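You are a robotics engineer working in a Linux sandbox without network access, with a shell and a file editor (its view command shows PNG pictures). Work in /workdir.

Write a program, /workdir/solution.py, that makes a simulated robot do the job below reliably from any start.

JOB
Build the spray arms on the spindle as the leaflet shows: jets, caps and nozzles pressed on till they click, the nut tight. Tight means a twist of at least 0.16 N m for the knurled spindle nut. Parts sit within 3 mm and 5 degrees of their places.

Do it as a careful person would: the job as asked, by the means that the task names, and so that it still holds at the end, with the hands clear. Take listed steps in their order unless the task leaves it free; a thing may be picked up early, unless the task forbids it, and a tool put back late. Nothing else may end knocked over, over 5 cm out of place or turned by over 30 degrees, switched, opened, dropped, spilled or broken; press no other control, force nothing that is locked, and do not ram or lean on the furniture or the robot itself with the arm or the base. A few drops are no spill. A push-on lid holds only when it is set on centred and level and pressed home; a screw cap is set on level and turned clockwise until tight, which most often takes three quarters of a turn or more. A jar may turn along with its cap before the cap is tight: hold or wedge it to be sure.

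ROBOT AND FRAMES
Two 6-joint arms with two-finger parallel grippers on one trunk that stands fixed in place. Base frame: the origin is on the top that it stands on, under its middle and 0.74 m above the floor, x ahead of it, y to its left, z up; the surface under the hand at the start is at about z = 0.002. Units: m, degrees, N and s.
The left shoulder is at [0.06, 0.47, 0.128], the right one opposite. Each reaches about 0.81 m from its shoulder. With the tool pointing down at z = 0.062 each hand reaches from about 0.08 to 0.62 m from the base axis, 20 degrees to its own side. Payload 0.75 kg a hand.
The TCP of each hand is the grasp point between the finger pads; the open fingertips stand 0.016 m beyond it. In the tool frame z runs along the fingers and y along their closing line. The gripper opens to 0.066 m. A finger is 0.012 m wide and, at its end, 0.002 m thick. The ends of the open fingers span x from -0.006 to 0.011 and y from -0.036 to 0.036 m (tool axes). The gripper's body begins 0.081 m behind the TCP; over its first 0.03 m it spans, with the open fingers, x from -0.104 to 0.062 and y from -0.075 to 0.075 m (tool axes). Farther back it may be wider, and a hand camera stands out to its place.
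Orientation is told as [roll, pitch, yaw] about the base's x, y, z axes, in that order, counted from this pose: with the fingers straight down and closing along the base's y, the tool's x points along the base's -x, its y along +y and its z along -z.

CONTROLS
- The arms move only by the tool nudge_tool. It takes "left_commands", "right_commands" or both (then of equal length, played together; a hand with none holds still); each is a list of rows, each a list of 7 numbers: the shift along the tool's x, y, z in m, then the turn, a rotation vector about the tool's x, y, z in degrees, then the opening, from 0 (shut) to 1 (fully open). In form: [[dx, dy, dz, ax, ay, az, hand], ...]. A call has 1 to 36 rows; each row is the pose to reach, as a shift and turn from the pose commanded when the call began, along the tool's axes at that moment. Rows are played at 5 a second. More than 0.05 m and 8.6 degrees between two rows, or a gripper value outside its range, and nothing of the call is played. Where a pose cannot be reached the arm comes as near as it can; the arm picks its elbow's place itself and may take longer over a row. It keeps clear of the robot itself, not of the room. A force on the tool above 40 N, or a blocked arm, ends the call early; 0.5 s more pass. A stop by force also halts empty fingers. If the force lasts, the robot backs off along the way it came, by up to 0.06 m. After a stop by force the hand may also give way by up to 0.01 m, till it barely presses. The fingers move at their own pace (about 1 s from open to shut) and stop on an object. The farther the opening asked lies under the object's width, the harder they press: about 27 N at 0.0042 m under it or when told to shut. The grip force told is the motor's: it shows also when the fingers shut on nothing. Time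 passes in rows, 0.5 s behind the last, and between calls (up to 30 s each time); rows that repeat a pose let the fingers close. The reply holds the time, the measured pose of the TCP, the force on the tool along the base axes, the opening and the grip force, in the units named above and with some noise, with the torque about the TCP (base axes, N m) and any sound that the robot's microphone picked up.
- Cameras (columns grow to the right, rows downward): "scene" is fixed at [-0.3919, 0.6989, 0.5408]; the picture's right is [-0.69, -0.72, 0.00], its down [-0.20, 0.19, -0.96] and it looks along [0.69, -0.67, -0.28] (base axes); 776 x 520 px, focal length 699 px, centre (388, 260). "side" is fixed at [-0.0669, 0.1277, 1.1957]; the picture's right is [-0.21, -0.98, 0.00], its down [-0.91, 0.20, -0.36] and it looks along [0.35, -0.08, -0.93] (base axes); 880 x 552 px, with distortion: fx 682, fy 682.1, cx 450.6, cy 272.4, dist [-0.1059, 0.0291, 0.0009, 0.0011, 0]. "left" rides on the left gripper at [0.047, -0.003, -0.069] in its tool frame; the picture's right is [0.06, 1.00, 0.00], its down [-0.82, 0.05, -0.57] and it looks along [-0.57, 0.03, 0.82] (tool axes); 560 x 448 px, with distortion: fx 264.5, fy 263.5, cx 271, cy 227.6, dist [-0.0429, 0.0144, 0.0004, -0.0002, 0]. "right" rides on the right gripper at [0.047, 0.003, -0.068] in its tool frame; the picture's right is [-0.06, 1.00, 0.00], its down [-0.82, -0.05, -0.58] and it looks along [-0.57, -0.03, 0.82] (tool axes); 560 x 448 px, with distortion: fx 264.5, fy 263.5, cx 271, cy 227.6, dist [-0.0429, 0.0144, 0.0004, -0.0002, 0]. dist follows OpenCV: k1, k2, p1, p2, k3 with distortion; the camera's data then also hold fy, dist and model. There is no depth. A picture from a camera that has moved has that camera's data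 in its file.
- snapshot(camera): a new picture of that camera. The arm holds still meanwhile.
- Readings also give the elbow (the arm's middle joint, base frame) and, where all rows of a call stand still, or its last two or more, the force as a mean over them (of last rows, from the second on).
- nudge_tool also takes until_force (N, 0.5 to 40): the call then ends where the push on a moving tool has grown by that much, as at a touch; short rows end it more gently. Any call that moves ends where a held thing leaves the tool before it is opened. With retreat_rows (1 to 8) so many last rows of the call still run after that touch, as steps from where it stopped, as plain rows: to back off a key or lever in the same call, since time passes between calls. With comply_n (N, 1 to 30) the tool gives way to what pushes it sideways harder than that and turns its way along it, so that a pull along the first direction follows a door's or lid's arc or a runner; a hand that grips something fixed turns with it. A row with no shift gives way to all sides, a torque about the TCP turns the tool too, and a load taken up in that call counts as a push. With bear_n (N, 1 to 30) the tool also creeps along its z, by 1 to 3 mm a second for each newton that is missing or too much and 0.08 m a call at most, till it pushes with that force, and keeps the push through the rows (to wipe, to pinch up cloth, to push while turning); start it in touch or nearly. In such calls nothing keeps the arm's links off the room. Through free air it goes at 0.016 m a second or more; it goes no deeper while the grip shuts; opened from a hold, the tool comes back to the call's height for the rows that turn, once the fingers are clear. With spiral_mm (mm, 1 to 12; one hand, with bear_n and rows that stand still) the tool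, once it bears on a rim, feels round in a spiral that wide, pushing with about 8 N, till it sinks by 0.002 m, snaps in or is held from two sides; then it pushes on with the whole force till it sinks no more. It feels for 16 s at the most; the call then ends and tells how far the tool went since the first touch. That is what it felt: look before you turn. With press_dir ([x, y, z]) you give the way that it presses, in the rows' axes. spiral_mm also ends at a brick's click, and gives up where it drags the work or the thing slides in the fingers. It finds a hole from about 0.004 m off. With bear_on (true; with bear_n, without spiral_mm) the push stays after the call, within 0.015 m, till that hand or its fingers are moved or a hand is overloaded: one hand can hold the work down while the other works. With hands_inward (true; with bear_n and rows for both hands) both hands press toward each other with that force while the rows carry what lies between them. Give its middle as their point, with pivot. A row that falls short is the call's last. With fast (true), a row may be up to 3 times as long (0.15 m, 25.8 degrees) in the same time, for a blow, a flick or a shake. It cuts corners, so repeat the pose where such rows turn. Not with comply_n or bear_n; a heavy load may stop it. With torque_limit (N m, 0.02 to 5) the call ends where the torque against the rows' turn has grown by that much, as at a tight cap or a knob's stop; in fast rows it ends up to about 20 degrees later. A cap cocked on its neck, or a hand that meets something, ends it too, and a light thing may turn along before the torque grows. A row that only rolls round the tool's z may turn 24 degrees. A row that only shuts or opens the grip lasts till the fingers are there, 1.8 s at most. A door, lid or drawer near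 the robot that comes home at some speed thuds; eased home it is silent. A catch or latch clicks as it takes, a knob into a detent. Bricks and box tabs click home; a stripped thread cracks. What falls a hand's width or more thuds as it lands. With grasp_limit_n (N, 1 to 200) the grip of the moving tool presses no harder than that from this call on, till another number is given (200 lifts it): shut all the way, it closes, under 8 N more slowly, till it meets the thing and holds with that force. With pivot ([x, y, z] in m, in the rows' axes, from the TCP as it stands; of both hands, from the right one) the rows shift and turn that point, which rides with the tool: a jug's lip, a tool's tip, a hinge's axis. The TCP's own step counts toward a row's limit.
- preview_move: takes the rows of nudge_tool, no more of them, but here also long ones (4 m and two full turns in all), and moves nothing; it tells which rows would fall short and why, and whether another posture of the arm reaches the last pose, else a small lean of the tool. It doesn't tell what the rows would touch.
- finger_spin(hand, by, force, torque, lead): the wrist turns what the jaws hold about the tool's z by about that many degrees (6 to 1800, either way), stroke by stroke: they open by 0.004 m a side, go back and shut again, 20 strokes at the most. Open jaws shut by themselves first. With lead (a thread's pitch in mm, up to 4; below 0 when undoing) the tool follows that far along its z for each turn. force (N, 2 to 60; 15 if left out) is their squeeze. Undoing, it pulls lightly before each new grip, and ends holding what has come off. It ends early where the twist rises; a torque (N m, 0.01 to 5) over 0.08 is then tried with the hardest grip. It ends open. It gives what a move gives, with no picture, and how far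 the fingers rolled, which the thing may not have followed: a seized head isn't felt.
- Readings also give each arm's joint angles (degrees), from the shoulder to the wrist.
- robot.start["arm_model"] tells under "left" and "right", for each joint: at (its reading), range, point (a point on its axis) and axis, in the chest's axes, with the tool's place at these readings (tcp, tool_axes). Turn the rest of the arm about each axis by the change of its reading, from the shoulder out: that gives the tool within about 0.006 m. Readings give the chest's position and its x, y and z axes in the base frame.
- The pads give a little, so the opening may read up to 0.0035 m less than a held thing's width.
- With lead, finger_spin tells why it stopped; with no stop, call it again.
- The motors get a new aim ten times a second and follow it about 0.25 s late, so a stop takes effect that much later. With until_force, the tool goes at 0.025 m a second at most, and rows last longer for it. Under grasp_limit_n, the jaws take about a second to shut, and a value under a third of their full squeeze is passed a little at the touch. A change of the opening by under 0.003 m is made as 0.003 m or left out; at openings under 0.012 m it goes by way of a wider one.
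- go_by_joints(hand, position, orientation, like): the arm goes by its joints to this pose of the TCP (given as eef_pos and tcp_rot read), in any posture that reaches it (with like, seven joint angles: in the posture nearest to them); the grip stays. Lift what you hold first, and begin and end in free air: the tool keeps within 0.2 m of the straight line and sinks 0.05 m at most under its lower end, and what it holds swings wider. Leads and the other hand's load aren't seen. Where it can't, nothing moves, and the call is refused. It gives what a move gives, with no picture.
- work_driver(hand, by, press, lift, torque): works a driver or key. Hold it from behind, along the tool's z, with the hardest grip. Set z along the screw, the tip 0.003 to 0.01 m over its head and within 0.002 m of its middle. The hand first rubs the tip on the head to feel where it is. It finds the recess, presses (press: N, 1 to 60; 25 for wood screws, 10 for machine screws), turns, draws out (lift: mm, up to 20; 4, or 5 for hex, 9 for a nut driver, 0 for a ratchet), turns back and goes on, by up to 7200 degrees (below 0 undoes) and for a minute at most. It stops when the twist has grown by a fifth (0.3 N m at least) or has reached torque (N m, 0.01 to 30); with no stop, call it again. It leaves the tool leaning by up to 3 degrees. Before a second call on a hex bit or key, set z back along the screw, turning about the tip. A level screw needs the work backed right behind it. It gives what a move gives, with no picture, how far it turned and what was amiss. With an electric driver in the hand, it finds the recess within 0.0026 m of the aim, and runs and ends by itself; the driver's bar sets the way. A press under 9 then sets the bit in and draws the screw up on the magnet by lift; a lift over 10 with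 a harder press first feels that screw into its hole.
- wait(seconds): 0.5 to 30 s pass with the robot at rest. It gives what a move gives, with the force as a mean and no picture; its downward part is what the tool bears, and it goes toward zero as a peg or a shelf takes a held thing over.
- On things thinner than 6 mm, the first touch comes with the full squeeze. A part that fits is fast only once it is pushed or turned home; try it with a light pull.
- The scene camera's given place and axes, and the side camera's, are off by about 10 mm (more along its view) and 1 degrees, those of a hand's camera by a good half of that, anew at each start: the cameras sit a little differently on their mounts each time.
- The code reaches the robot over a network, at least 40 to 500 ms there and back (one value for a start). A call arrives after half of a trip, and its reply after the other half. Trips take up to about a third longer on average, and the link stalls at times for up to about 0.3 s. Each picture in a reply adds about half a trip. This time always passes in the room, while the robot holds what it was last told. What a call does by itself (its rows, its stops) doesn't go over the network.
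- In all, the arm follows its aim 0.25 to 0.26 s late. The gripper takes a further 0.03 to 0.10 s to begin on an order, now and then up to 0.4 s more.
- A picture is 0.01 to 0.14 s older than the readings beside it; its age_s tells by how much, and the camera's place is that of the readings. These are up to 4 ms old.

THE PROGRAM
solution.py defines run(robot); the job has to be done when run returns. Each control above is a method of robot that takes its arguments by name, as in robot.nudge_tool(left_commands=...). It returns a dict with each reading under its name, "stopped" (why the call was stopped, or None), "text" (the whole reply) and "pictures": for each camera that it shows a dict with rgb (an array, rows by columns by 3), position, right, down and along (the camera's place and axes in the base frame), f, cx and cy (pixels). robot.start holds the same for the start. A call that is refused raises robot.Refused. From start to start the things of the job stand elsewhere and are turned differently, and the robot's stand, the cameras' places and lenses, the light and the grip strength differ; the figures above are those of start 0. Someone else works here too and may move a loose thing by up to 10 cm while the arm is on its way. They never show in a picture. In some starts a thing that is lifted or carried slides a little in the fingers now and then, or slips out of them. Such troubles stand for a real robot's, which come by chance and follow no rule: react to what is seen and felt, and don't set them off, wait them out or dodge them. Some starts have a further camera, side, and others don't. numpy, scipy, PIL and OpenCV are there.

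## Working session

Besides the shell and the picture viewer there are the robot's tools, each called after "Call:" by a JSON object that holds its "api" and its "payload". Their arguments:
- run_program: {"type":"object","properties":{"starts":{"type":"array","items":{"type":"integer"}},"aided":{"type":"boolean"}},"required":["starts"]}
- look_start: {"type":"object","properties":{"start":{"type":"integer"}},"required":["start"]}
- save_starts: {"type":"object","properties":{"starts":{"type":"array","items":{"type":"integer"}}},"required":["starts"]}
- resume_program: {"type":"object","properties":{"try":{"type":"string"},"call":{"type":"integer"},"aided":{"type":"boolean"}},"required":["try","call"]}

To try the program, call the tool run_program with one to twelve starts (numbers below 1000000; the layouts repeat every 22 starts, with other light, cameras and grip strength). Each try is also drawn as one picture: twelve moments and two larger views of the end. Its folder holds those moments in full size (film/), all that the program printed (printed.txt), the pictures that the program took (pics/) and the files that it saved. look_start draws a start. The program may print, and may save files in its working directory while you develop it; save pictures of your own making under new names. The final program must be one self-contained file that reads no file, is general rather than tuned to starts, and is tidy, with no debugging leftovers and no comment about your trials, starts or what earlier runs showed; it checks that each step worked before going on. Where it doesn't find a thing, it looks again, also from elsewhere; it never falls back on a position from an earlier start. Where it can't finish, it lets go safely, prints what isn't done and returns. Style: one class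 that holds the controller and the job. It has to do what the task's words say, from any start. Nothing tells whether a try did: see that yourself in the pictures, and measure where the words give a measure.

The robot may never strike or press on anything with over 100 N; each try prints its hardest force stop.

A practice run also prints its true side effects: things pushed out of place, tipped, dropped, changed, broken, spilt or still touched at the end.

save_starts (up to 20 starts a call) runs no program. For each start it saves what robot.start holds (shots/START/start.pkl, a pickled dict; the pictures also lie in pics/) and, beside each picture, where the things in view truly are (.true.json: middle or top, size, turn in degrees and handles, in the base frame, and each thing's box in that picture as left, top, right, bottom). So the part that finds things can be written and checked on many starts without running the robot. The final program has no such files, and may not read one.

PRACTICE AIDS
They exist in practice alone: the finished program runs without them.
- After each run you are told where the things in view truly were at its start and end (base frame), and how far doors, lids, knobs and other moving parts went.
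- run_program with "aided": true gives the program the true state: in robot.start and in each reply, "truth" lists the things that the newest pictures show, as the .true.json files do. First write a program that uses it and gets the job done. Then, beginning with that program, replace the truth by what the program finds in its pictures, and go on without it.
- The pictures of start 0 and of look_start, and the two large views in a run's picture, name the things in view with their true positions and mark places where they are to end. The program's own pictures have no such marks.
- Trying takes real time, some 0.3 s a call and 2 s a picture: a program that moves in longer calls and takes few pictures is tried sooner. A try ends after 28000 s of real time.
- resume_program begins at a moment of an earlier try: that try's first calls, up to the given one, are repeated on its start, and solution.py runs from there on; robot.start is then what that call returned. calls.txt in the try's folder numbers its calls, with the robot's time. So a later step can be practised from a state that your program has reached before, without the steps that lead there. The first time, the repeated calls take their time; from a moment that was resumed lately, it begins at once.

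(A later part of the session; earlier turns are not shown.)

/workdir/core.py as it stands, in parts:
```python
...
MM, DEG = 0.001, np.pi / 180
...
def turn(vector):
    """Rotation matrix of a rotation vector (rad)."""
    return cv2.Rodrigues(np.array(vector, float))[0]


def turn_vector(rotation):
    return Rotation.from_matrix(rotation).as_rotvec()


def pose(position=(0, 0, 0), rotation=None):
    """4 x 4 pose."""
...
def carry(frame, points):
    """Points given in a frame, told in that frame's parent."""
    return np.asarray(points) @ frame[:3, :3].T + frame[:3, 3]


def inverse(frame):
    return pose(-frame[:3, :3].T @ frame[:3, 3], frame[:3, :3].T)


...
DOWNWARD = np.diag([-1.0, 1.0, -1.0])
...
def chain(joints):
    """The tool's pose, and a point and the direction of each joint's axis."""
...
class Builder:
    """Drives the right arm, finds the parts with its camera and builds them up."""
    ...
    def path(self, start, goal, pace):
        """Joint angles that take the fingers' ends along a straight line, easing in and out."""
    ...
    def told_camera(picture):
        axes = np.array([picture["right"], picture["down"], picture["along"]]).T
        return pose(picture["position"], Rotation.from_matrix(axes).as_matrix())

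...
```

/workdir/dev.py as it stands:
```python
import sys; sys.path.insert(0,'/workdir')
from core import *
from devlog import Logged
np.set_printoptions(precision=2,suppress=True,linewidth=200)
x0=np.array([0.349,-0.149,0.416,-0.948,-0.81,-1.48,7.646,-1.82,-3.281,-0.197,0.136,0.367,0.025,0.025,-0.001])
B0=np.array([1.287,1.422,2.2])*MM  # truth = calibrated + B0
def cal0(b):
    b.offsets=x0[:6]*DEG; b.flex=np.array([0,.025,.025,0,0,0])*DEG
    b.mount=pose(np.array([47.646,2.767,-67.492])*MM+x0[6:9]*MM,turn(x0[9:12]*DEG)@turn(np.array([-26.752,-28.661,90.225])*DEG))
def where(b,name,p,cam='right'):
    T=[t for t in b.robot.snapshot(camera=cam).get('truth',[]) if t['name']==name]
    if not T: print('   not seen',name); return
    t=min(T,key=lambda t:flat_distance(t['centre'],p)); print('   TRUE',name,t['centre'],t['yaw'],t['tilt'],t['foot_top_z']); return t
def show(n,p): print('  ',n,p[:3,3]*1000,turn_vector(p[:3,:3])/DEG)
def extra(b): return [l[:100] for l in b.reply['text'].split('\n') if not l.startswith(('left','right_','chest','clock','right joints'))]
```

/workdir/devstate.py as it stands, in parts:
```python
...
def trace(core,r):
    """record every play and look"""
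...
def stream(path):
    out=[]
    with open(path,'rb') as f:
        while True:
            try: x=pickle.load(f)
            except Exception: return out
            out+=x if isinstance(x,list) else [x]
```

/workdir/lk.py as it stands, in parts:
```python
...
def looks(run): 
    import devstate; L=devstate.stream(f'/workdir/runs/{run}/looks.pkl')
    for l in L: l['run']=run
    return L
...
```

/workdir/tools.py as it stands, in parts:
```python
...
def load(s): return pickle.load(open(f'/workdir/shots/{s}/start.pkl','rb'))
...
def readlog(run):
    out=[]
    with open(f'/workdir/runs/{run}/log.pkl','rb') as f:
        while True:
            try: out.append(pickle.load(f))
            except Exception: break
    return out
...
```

View /workdir/tmp/o.png

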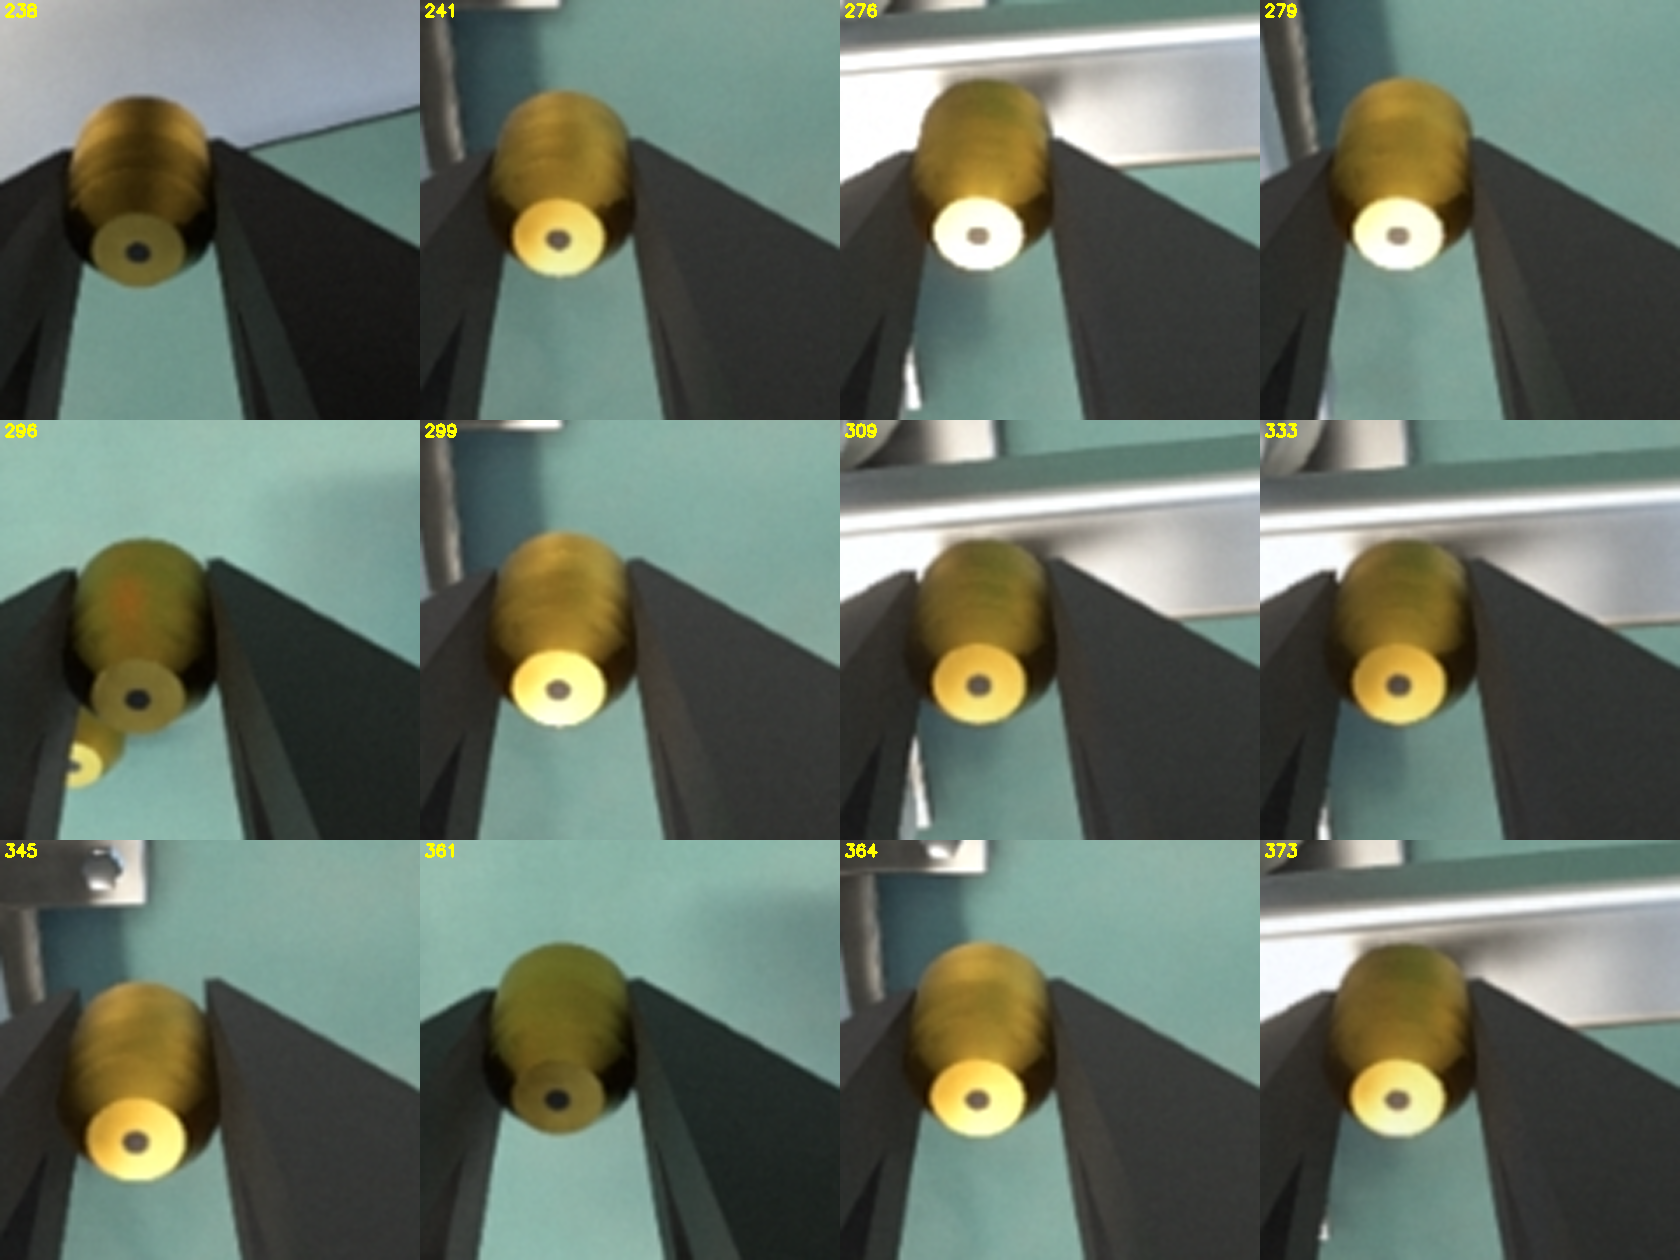

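```bash
cd /workdir; grep "track\|stub" runs/030_start8/debug.txt | head -75 | cut -c1-150; grep "held" runs/030_start8/debug.txt | head -30; cat off.py | head -40
```

```text
19   track 0.74 (336.3 -220.4 111.9 yaw 91.3 tilt 0.0)
19   stub 0.70 [436.01 -217.93 135.59]
33   track 0.63 (336.4 -220.3 111.7 yaw 92.3 tilt 0.3)
36   track 0.70 (335.8 -220.0 111.4 yaw 93.1 tilt 0.2)
36   stub 0.73 [435.60 -214.46 134.74]
46   track 0.66 (336.0 -220.2 112.3 yaw 92.7 tilt 0.1)
49   track 0.71 (335.6 -220.2 112.0 yaw 93.5 tilt 0.1)
49   stub 0.57 [435.06 -213.97 135.77]
64   track 0.73 (336.2 -220.2 111.7 yaw 94.2 tilt 0.2)
67   track 0.69 (336.3 -220.3 111.8 yaw 95.6 tilt 0.1)
67   stub 0.73 [435.41 -210.56 135.39]
77   track 0.72 (336.3 -220.3 111.7 yaw 95.2 tilt 0.3)
80   track 0.66 (336.2 -220.1 111.6 yaw 94.9 tilt 0.2)
80   stub 0.53 [435.77 -211.69 134.98]
92   track 0.73 (336.0 -220.3 112.3 yaw 95.9 tilt 0.1)
95   track 0.72 (336.3 -220.4 111.8 yaw 95.9 tilt 0.1)
95   stub 0.60 [435.65 -209.96 135.35]
105   track 0.76 (336.2 -220.4 112.2 yaw 96.2 tilt 0.1)
108   track 0.72 (335.7 -220.1 111.9 yaw 96.6 tilt 0.1)
108   stub 0.60 [434.83 -208.54 135.66]
123   track 0.75 (336.0 -220.4 112.3 yaw 96.0 tilt 0.1)
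126   track 0.72 (335.8 -220.0 112.0 yaw 96.8 tilt 0.1)
126   stub 0.53 [434.94 -208.09 135.83]
139   track 0.75 (336.2 -220.2 112.3 yaw 95.7 tilt 0.2)
143   track 0.71 (335.2 -219.8 111.9 yaw 96.3 tilt 0.1)
143   stub 0.60 [235.71 -230.56 135.41]
154   track 0.62 (335.4 -220.1 112.3 yaw 95.8 tilt 0.2)
157   track 0.70 (335.3 -220.1 111.7 yaw 95.9 tilt 0.1)
157   stub 0.73 [235.94 -230.08 135.26]
169   track 0.68 (335.3 -219.9 112.2 yaw 95.6 tilt 0.2)
172   track 0.73 (335.5 -220.0 111.9 yaw 94.7 tilt 0.1)
172   stub 0.70 [235.82 -228.03 135.56]
181   track 0.64 (335.4 -220.0 112.4 yaw 95.5 tilt 0.3)
184   track 0.65 (335.6 -220.3 112.1 yaw 94.6 tilt 0.0)
184   stub 0.63 [236.08 -228.27 135.69]
194   track 0.62 (335.2 -220.0 112.5 yaw 95.8 tilt 0.2)
197   track 0.79 (335.5 -220.0 111.7 yaw 95.0 tilt 0.2)
197   stub 0.64 [235.88 -228.66 135.11]
205   track 0.70 (335.4 -220.2 112.3 yaw 94.2 tilt 0.2)
208   track 0.71 (335.9 -220.1 111.8 yaw 93.4 tilt 0.1)
208   stub 0.64 [236.25 -226.02 135.39]
217   track 0.61 (335.2 -220.1 112.3 yaw 93.9 tilt 0.2)
242   track 0.61 (336.6 -220.7 112.0 yaw 92.3 tilt 0.1)
242   stub 0.74 [391.33 -218.38 135.78]
251   track 0.75 (335.5 -220.8 111.3 yaw 94.6 tilt 0.5)
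254   track 0.67 (336.7 -220.8 111.6 yaw 93.0 tilt 0.5)
254   stub 0.60 [391.85 -218.14 134.90]
262   track 0.79 (335.4 -220.6 111.3 yaw 94.7 tilt 0.5)
265   track 0.64 (336.8 -220.8 111.8 yaw 92.8 tilt 0.3)
265   stub 0.69 [391.91 -218.40 135.33]
277   track 0.73 (335.5 -220.6 111.2 yaw 94.1 tilt 0.6)
300   track 0.59 (336.7 -220.6 111.8 yaw 92.0 tilt 0.2)
300   stub 0.74 [391.73 -218.78 135.32]
310   track 0.75 (335.7 -220.8 111.4 yaw 94.8 tilt 0.6)
313   track 0.64 (336.6 -220.8 111.6 yaw 93.0 tilt 0.5)
313   stub 0.53 [391.53 -218.11 134.85]
323   track 0.78 (335.6 -220.5 111.3 yaw 94.3 tilt 0.5)
326   track 0.66 (336.5 -220.5 111.6 yaw 93.1 tilt 0.6)
326   stub 0.63 [391.60 -217.78 134.76]
334   track 0.81 (335.6 -220.4 111.3 yaw 94.6 tilt 0.5)
365   track 0.61 (336.5 -220.5 111.9 yaw 93.4 tilt 0.1)
365   stub 0.59 [391.49 -217.30 135.54]
374   track 0.82 (335.8 -220.6 111.5 yaw 95.7 tilt 0.4)
377   track 0.68 (336.7 -220.8 111.7 yaw 95.5 tilt 0.5)
377   stub 0.66 [391.59 -215.70 134.94]
389   track 0.82 (335.8 -220.8 111.4 yaw 97.3 tilt 0.5)
393   track 0.67 (336.5 -220.6 111.9 yaw 97.6 tilt 0.2)
393   stub 0.86 [281.98 -228.04 135.75]
401   track 0.68 (337.2 -220.7 111.5 yaw 96.0 tilt 0.7)
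404   track 0.67 (336.4 -220.7 111.9 yaw 97.2 tilt 0.3)
404   stub 0.58 [281.92 -227.91 135.83]
412   track 0.75 (336.9 -220.5 111.4 yaw 96.4 tilt 0.7)
415   track 0.63 (336.3 -220.9 111.8 yaw 96.4 tilt 0.4)
415   stub 0.64 [281.64 -227.19 135.78]
427   track 0.74 (337.2 -220.7 111.5 yaw 95.6 tilt 0.8)
16   held 0.96 [3.64 1.05 21.28] [-0.44 0.05 -57.29] 13.50
19   held 0.94 [3.56 1.03 21.27] [-0.04 0.03 -57.30] 13.50
33   held 0.96 [3.48 1.03 21.43] [0.02 -0.19 -57.30] 13.30
36   held 0.92 [3.43 1.05 21.36] [0.33 -0.29 -57.29] 13.30
46   held 0.92 [3.45 1.02 21.41] [0.17 -0.31 -57.29] 13.30
49   held 0.92 [3.38 1.05 21.41] [0.38 -0.40 -57.29] 13.30
64   held 0.92 [3.48 1.02 21.36] [0.14 -0.28 -57.29] 13.30
67   held 0.92 [3.40 1.03 21.39] [0.33 -0.33 -57.29] 13.30
77   held 0.87 [3.03 0.88 21.34] [2.63 -0.40 -57.23] 13.30
80   held 0.87 [2.94 0.87 21.35] [2.89 -0.40 -57.22] 13.30
92   held 0.85 [3.01 0.88 21.34] [2.64 -0.35 -57.23] 13.30
95   held 0.87 [2.94 0.88 21.33] [2.81 -0.39 -57.23] 13.30
105   held 0.84 [2.94 0.82 21.33] [3.09 -0.37 -57.21] 13.30
108   held 0.83 [2.92 0.78 21.35] [3.09 -0.29 -57.21] 13.30
123   held 0.84 [2.92 0.84 21.30] [3.21 -0.41 -57.20] 13.30
126   held 0.85 [2.91 0.79 21.32] [3.21 -0.31 -57.21] 13.30
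139   held 0.89 [2.90 0.89 21.25] [3.35 -0.46 -57.20] 13.30
143   held 0.94 [3.16 1.03 21.38] [3.49 -0.46 -57.19] 13.00
154   held 0.90 [3.22 1.08 21.25] [3.50 -0.46 -57.19] 13.00
157   held 0.85 [3.18 1.06 21.30] [3.57 -0.45 -57.18] 13.00
169   held 0.83 [3.21 1.04 21.16] [3.30 -0.15 -57.20] 13.00
172   held 0.94 [3.10 1.02 21.42] [3.32 -0.20 -57.20] 13.00
181   held 0.87 [3.15 1.07 21.33] [3.29 -0.28 -57.20] 13.00
184   held 0.96 [3.04 1.02 21.50] [3.35 -0.25 -57.20] 13.00
194   held 0.88 [3.06 1.13 21.10] [4.76 -0.31 -57.10] 13.00
197   held 0.91 [3.00 1.08 21.12] [4.91 -0.24 -57.08] 13.00
205   held 0.91 [2.97 1.08 21.18] [4.96 -0.33 -57.08] 13.00
208   held 0.89 [2.92 1.08 21.17] [5.19 -0.31 -57.06] 13.00
217   held 0.87 [2.83 1.06 21.29] [5.28 -0.37 -57.05] 13.00
239   held 0.90 [4.32 1.14 19.94] [0.42 0.07 -57.29] 13.00
# offline helpers: rebuild views from a log
from dev import *
from tools import readlog,rgb,sheet,truth
from scipy.spatial import cKDTree
class Replay:
    Refused=Exception
    def __init__(s,run):
        s.L=readlog(run); s.start=s.L[0][3]; s.cur=next(r for n,name,kw,r in s.L if r.get('pictures') and 'right' in r['pictures'])
    def snapshot(s,camera):
        p=dict(s.cur['pictures']['right']); p['rgb']=rgb(p); return {'pictures':{'right':p}}
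def views(run,cal=cal0,only=None):
    R=Replay(run); b=Builder(R); cal(b); V={}
    for n,name,kw,r in R.L:
        if 'right_eef_pos' in r: b.note(r)
        if r.get('pictures') and 'right' in r['pictures'] and (only is None or n in only): R.cur=r; V[n]=b.look(); V[n].n=n; V[n].tool=b.tool
    return b,V
def at(x,y,z,yaw=0): return pose(np.array([x,y,z])/1000,turn([0,0,yaw*DEG]))
def dimfit(fn,x0,views,names,reaches=(4,3,2,1.5,1.5),tint=1.0,covers=()):
    x=np.array(x0,float)
    for reach in reaches:
        obs=[]; sh,pl=fn(x)
        for v in views:
            P,uv,nn=edge_points(v,sh,pl,covers)
            if len(P)<5: continue
            d,s=find_edges(v,uv,nn,reach,tint); J=[]; eye=carry(inverse(pl),v.camera[:3,3])
            for k in range(len(x)):
                y=x.copy(); y[k]+=0.002; sh2,pl2=fn(y)
                P2,_=outline(sh2,carry(inverse(pl2),v.camera[:3,3]),3*np.linalg.norm(eye)/v.lens[0,0])
                dd,ii=cKDTree(P2).query(P); j=((project(v,carry(pl2,P2[ii]))[0]-uv)*nn).sum(1)/0.002; j[dd>2e-5]=0; J.append(j)
            obs.append((np.array(J).T,d,np.clip(s/10,0,1)*(s>2)))
        J,d,w=[np.concatenate(a) for a in zip(*obs)]; dx=np.zeros(len(x))
        for it in range(8):
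            W=w/(1+((d-J@dx)/(reach/4))**2); H=J.T@(J*W[:,None])+np.eye(len(x))*0.3; dx=np.linalg.solve(H,J.T@(W*d))
        x+=dx
    print(' '.join('%s=%.2f'%(n,a) for n,a in zip(names.split(),x)),'inl',round(((abs(d-J@dx)<.7)&(w>0)).mean(),2),len(d))
    return x
def overlay(v,items,s=4,size=None,pad=8):
    im=cv2.resize(v.rgb[:,:,::-1],None,fx=s,fy=s,interpolation=cv2.INTER_CUBIC).copy(); U=[]
    for sh,pl in items:
        P,uv,nn=edge_points(v,sh,pl); U.append(uv)
```

```bash
cd /workdir; python3 - <<'F'
import devstate,numpy as np,core
T={t['n']:t for t in devstate.stream('runs/030_start8/trace.pkl')}; L=devstate.stream('runs/030_start8/looks.pkl')
for l in L[:40]:
    k=max(n for n in T if n<l['n']); t=T[k]
    print(l['n'],k,t['fn'],np.round((core.carry(l['tool'],core.TIPS)-t['tips'])*1000,2),np.round(np.degrees(l['joints']-t['joints']),2),np.round(t['tips']*1000,1))
F
```

```text
3 1 move [-0.09 -0.24 -0.34] [-0.04  0.    0.07  0.06 -0.04 -0.08] [ 273.6 -118.1   47.1]
6 4 move [-0.91  0.14  0.56] [ 0.02 -0.09  0.03  0.22  0.09 -0.12] [ 273.2 -119.    24.6]
13 11 move [-0.37 -0.53  0.32] [ 0.01 -0.09  0.08 -0.02  0.09  0.01] [ 273.5 -119.9    4.8]
16 14 move [-0.42 -0.37  0.52] [ 0.   -0.04 -0.06  0.04  0.25 -0.04] [ 273.2 -119.7   41.9]
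19 17 move [ 1.44 -0.84 -0.09] [-0.15  0.13 -0.19 -0.09  0.04 -0.09] [ 437.1 -193.7  154.6]
33 31 capture [ 1.53 -0.58  0.38] [-0.1   0.14 -0.3  -0.14  0.1  -0.14] [ 435.4 -214.9  132. ]
36 34 move [ 1.69 -0.56 -0.11] [-0.11  0.12 -0.17 -0.14 -0.09 -0.06] [ 438.6 -193.5  150.7]
46 44 capture [ 1.45 -0.45 -0.07] [-0.1   0.17 -0.25 -0.1   0.04 -0.12] [ 438.8 -213.9  135.9]
49 47 move [ 1.52 -0.8   0.12] [-0.13  0.11 -0.21 -0.13  0.03 -0.06] [ 435.6 -189.1  153.1]
64 62 capture [ 1.06 -0.56  0.16] [-0.08  0.13 -0.24 -0.11  0.13 -0.08] [ 435.4 -211.7  133.7]
67 65 move [ 1.46 -0.64  0.15] [-0.13  0.11 -0.21 -0.09  0.03 -0.12] [ 434.1 -188.9  152.8]
77 75 capture [ 1.3  -0.65  0.09] [-0.11  0.16 -0.27 -0.12  0.13 -0.06] [ 435.2 -210.5  133.8]
80 78 move [ 1.8  -0.43  0.21] [-0.13  0.23 -0.41 -0.11  0.14 -0.12] [ 433.  -187.9  152.8]
92 90 capture [ 1.37 -0.52  0.08] [-0.1   0.13 -0.22 -0.12  0.04 -0.08] [ 435.  -209.   133.2]
95 93 move [ 1.46 -0.6   0.34] [-0.12  0.12 -0.27 -0.1   0.07 -0.09] [ 435.2 -188.4  153.2]
105 103 capture [ 1.69 -0.67  0.21] [-0.11  0.15 -0.27 -0.17  0.05 -0.13] [ 437.8 -208.   135.3]
108 106 move [ 1.6  -0.63  0.19] [-0.12  0.17 -0.31 -0.13  0.11 -0.17] [ 433.5 -185.   152. ]
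123 121 capture [ 1.17 -0.5   0.3 ] [-0.1   0.1  -0.22 -0.07  0.07 -0.16] [ 438.  -208.2  135.3]
126 124 move [ 1.78 -0.21  0.19] [-0.08  0.23 -0.41 -0.16  0.11 -0.12] [ 433.  -184.5  153.7]
139 137 capture [ 1.54 -0.37  0.17] [-0.11  0.2  -0.35 -0.09  0.12 -0.15] [ 437.8 -208.9  135.6]
143 141 move [ 1.49 -0.18  0.01] [-0.19  0.09 -0.09 -0.09 -0.04 -0.13] [ 234.9 -207.   153.7]
154 152 capture [ 1.38 -0.55  0.15] [-0.15  0.05 -0.07 -0.18  0.02 -0.09] [ 235.6 -228.9  133.3]
157 155 move [ 1.09 -0.12  0.03] [-0.1   0.07 -0.08 -0.11 -0.01 -0.09] [ 235.  -205.4  154.4]
169 167 capture [ 1.39 -0.4   0.33] [-0.18  0.1  -0.17 -0.11  0.12 -0.15] [ 235.3 -228.4  132.2]
172 170 move [ 1.6  -0.4   0.38] [-0.21  0.07 -0.14 -0.12  0.06 -0.15] [ 234.3 -205.2  153.6]
181 179 capture [ 1.3  -0.29  0.45] [-0.18  0.02 -0.11 -0.08  0.01 -0.11] [ 238.3 -229.4  136.3]
184 182 move [ 1.15 -0.41  0.21] [-0.15  0.04 -0.08 -0.1   0.04 -0.13] [ 236.3 -203.8  154.8]
194 192 capture [ 1.29 -0.52  0.33] [-0.17 -0.02 -0.05 -0.13 -0.02 -0.15] [ 235.4 -228.9  134.2]
197 195 move [ 1.24 -0.23  0.2 ] [-0.12  0.11 -0.15 -0.14  0.08 -0.1 ] [ 235.4 -204.7  156.4]
205 203 capture [ 1.51 -0.56  0.21] [-0.17  0.05 -0.08 -0.18  0.02 -0.1 ] [ 236.3 -228.5  136.3]
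208 206 move [ 1.27 -0.58  0.61] [-0.21 -0.02 -0.1  -0.05  0.07 -0.23] [ 233.5 -203.9  154.7]
217 215 capture [ 1.26 -0.52  0.41] [-0.19  0.03 -0.11 -0.08  0.07 -0.14] [ 235.2 -225.8  132.9]
225 223 move [ 1.06 -0.44  0.85] [-0.15 -0.03 -0.13 -0.09  0.11 -0.11] [ 236.7 -225.7  153.9]
229 227 move [-0.36 -0.12 -0.66] [ 0.06  0.    0.14 -0.11 -0.16  0.13] [ 203.4 -505.6   46.9]
233 231 move [-0.15 -0.16 -0.01] [ 0.01 -0.04  0.03 -0.07 -0.    0.11] [ 203.9 -505.5   24.5]
236 234 move [-0.22 -0.29  0.28] [-0.14 -0.04 -0.05  0.01  0.15 -0.11] [ 203.5 -503.8    2.7]
239 237 move [-0.46  0.07  0.06] [ 0.05 -0.02  0.   -0.06  0.13  0.16] [ 205.8 -502.4   39.5]
242 240 move [ 0.59  1.35 -0.35] [ 0.11  0.23 -0.25 -0.   -0.    0.12] [ 391.9 -242.5  151.5]
251 249 capture [-0.09  1.1   0.15] [ 0.11  0.08 -0.13  0.04  0.02  0.13] [ 390.6 -217.7  137.3]
254 252 move [0.21 0.77 0.01] [ 0.09  0.1  -0.14 -0.03  0.02  0.06] [ 391.5 -246.   153.8]
```

```bash
cd /workdir; cat > tmp/bias.py <<'F'
import sys; sys.path.insert(0,'/workdir')
from core import *; import pickle
from scipy.optimize import least_squares
np.set_printoptions(precision=2,suppress=True)
def it(run):
    with open(f'/workdir/runs/{run}/log.pkl','rb') as f:
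        while True:
            try: yield pickle.load(f)
            except Exception: return
for run in sys.argv[1:]:
    P=[];J=[]; last=None
    for n,name,kw,r in it(run):
        if 'right_eef_pos' in r:
            last=pose(r['right_eef_pos'],Rotation.from_euler('xyz',r['right_tcp_rot'],degrees=True).as_matrix()@DOWNWARD)
            q=np.array(r['right_joint angles'])*DEG; J.append((last,q))
        if r.get('pictures') and 'right' in r['pictures'] and last is not None: P.append((last,Builder.told_camera(r['pictures']['right'])))
    M0=inverse(P[1][0])@P[1][1]
    def res(x,k):
        B=pose(x[:3]*MM*k[0],turn(x[3:6]*DEG*k[1])); M=M0@pose(x[6:9]*MM,turn(x[9:12]*DEG)); o=[]
        for T,C in P:
            D=B@T@M; o.append(np.r_[(D[:3,3]-C[:3,3])/MM,turn_vector(D[:3,:3]@C[:3,:3].T)/DEG*3])
        return np.ravel(o)
    print(run,len(P))
    for k in((0,0),(1,0),(1,1)):
        s=least_squares(lambda x:np.r_[res(x,k),0.01*x],np.zeros(12),loss='soft_l1',f_scale=.3); r=res(s.x,k).reshape(-1,6)
        print(' ',k,s.x,'mad',1.48*np.median(abs(r),0))
    d=np.array([(T[:3,3]-chain(q)[0][:3,3])/MM for T,q in J]); print('  eef-FK',np.median(d,0),d.std(0))
    print('  first', (inverse(P[0][0])@P[0][1])[:3,3]/MM,M0[:3,3]/MM)
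F
python3 tmp/bias.py 025_start2 025_start8 025_start5 025_start15; python3 - <<'F'
from tools import *
L=readlog('030_start8'); r=L[2][3]; print(L[2][1],r.keys()); print(r['text']); print({k:v for k,v in r['pictures']['right'].items() if k!='png'})
F
```

```text
025_start2 226
  (0, 0) [ 0.    0.    0.    0.    0.    0.    0.07 -0.3  -0.07  0.04  0.08  0.01] mad [0.37 0.26 0.35 0.13 0.14 0.12]
  (1, 0) [ 0.61  0.42 -0.64 -0.   -0.    0.   -0.29 -0.3  -0.87  0.04  0.08  0.01] mad [0.2  0.18 0.37 0.13 0.14 0.12]
  (1, 1) [ 0.6   0.53 -0.54  0.02  0.01 -0.   -0.3  -0.27 -0.9   0.04  0.07 -0.  ] mad [0.19 0.19 0.35 0.13 0.14 0.12]
  eef-FK [ 197.45  131.26 -781.67] [96.19 88.06 80.21]
  first [ 46.07   3.23 -66.9 ] [ 45.87   3.03 -66.9 ]
025_start8 223
  (0, 0) [ 0.    0.    0.    0.    0.    0.   -0.34 -0.17 -0.25  0.04 -0.05 -0.02] mad [0.43 0.36 0.31 0.12 0.17 0.13]
  (1, 0) [ 0.81  0.22 -1.06  0.   -0.    0.   -0.51 -0.04 -1.48  0.04 -0.05 -0.02] mad [0.19 0.21 0.29 0.12 0.17 0.13]
  (1, 1) [ 0.89  0.2  -1.17 -0.   -0.03  0.   -0.51 -0.07 -1.45  0.06 -0.04 -0.02] mad [0.2  0.21 0.3  0.12 0.15 0.13]
  eef-FK [ 175.48  117.04 -764.25] [84.45 77.05 68.53]
  first [ 46.24   3.17 -67.27] [ 46.14   3.27 -67.17]
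025_start5 227
  (0, 0) [ 0.    0.    0.    0.    0.    0.   -0.38  0.02  0.04 -0.03 -0.01  0.05] mad [0.46 0.51 0.36 0.15 0.14 0.13]
  (1, 0) [ 0.06  0.72 -1.07  0.   -0.    0.   -0.89  0.52 -0.91 -0.03 -0.01  0.05] mad [0.21 0.22 0.35 0.15 0.14 0.13]
  (1, 1) [ 0.05  0.84 -0.98  0.03  0.01 -0.01 -0.91  0.56 -0.97 -0.03 -0.02  0.03] mad [0.21 0.23 0.35 0.13 0.14 0.13]
  eef-FK [ 206.24  149.03 -821.11] [98.13 63.33 70.85]
  first [ 47.01   3.66 -67.42] [ 46.91   3.76 -67.43]
025_start15 242
  (0, 0) [ 0.    0.    0.    0.    0.    0.   -0.54 -0.12 -0.02  0.06  0.01 -0.02] mad [0.44 0.32 0.32 0.14 0.15 0.14]
  (1, 0) [ 0.5   0.52 -0.78 -0.    0.   -0.   -0.76 -0.03 -0.93  0.06  0.01 -0.02] mad [0.23 0.18 0.33 0.14 0.15 0.14]
  (1, 1) [ 0.54  0.45 -0.86 -0.01 -0.02  0.01 -0.76 -0.08 -0.86  0.06  0.02 -0.01] mad [0.23 0.18 0.3  0.13 0.16 0.13]
  eef-FK [ 216.53  136.77 -822.  ] [90.89 63.47 73.96]
  first [ 46.44   3.54 -67.47] [ 46.44   3.54 -67.47]
snapshot dict_keys(['stopped', 'text', 'taken', 'truth', 'pictures'])
taken
{'position': array([ 0.2398, -0.1198,  0.1278]), 'right': array([ 0.041 ,  0.9986, -0.0327]), 'down': array([ 0.7858, -0.012 ,  0.6183]), 'along': array([ 0.6171, -0.051 , -0.7853]), 'f': 264.5, 'cx': 271.0, 'cy': 227.6, 'fy': 263.5, 'dist': array([-0.0429,  0.0144,  0.0004, -0.0002,  0.    ]), 'model': 'radial', 'age_s': 0.035}
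```

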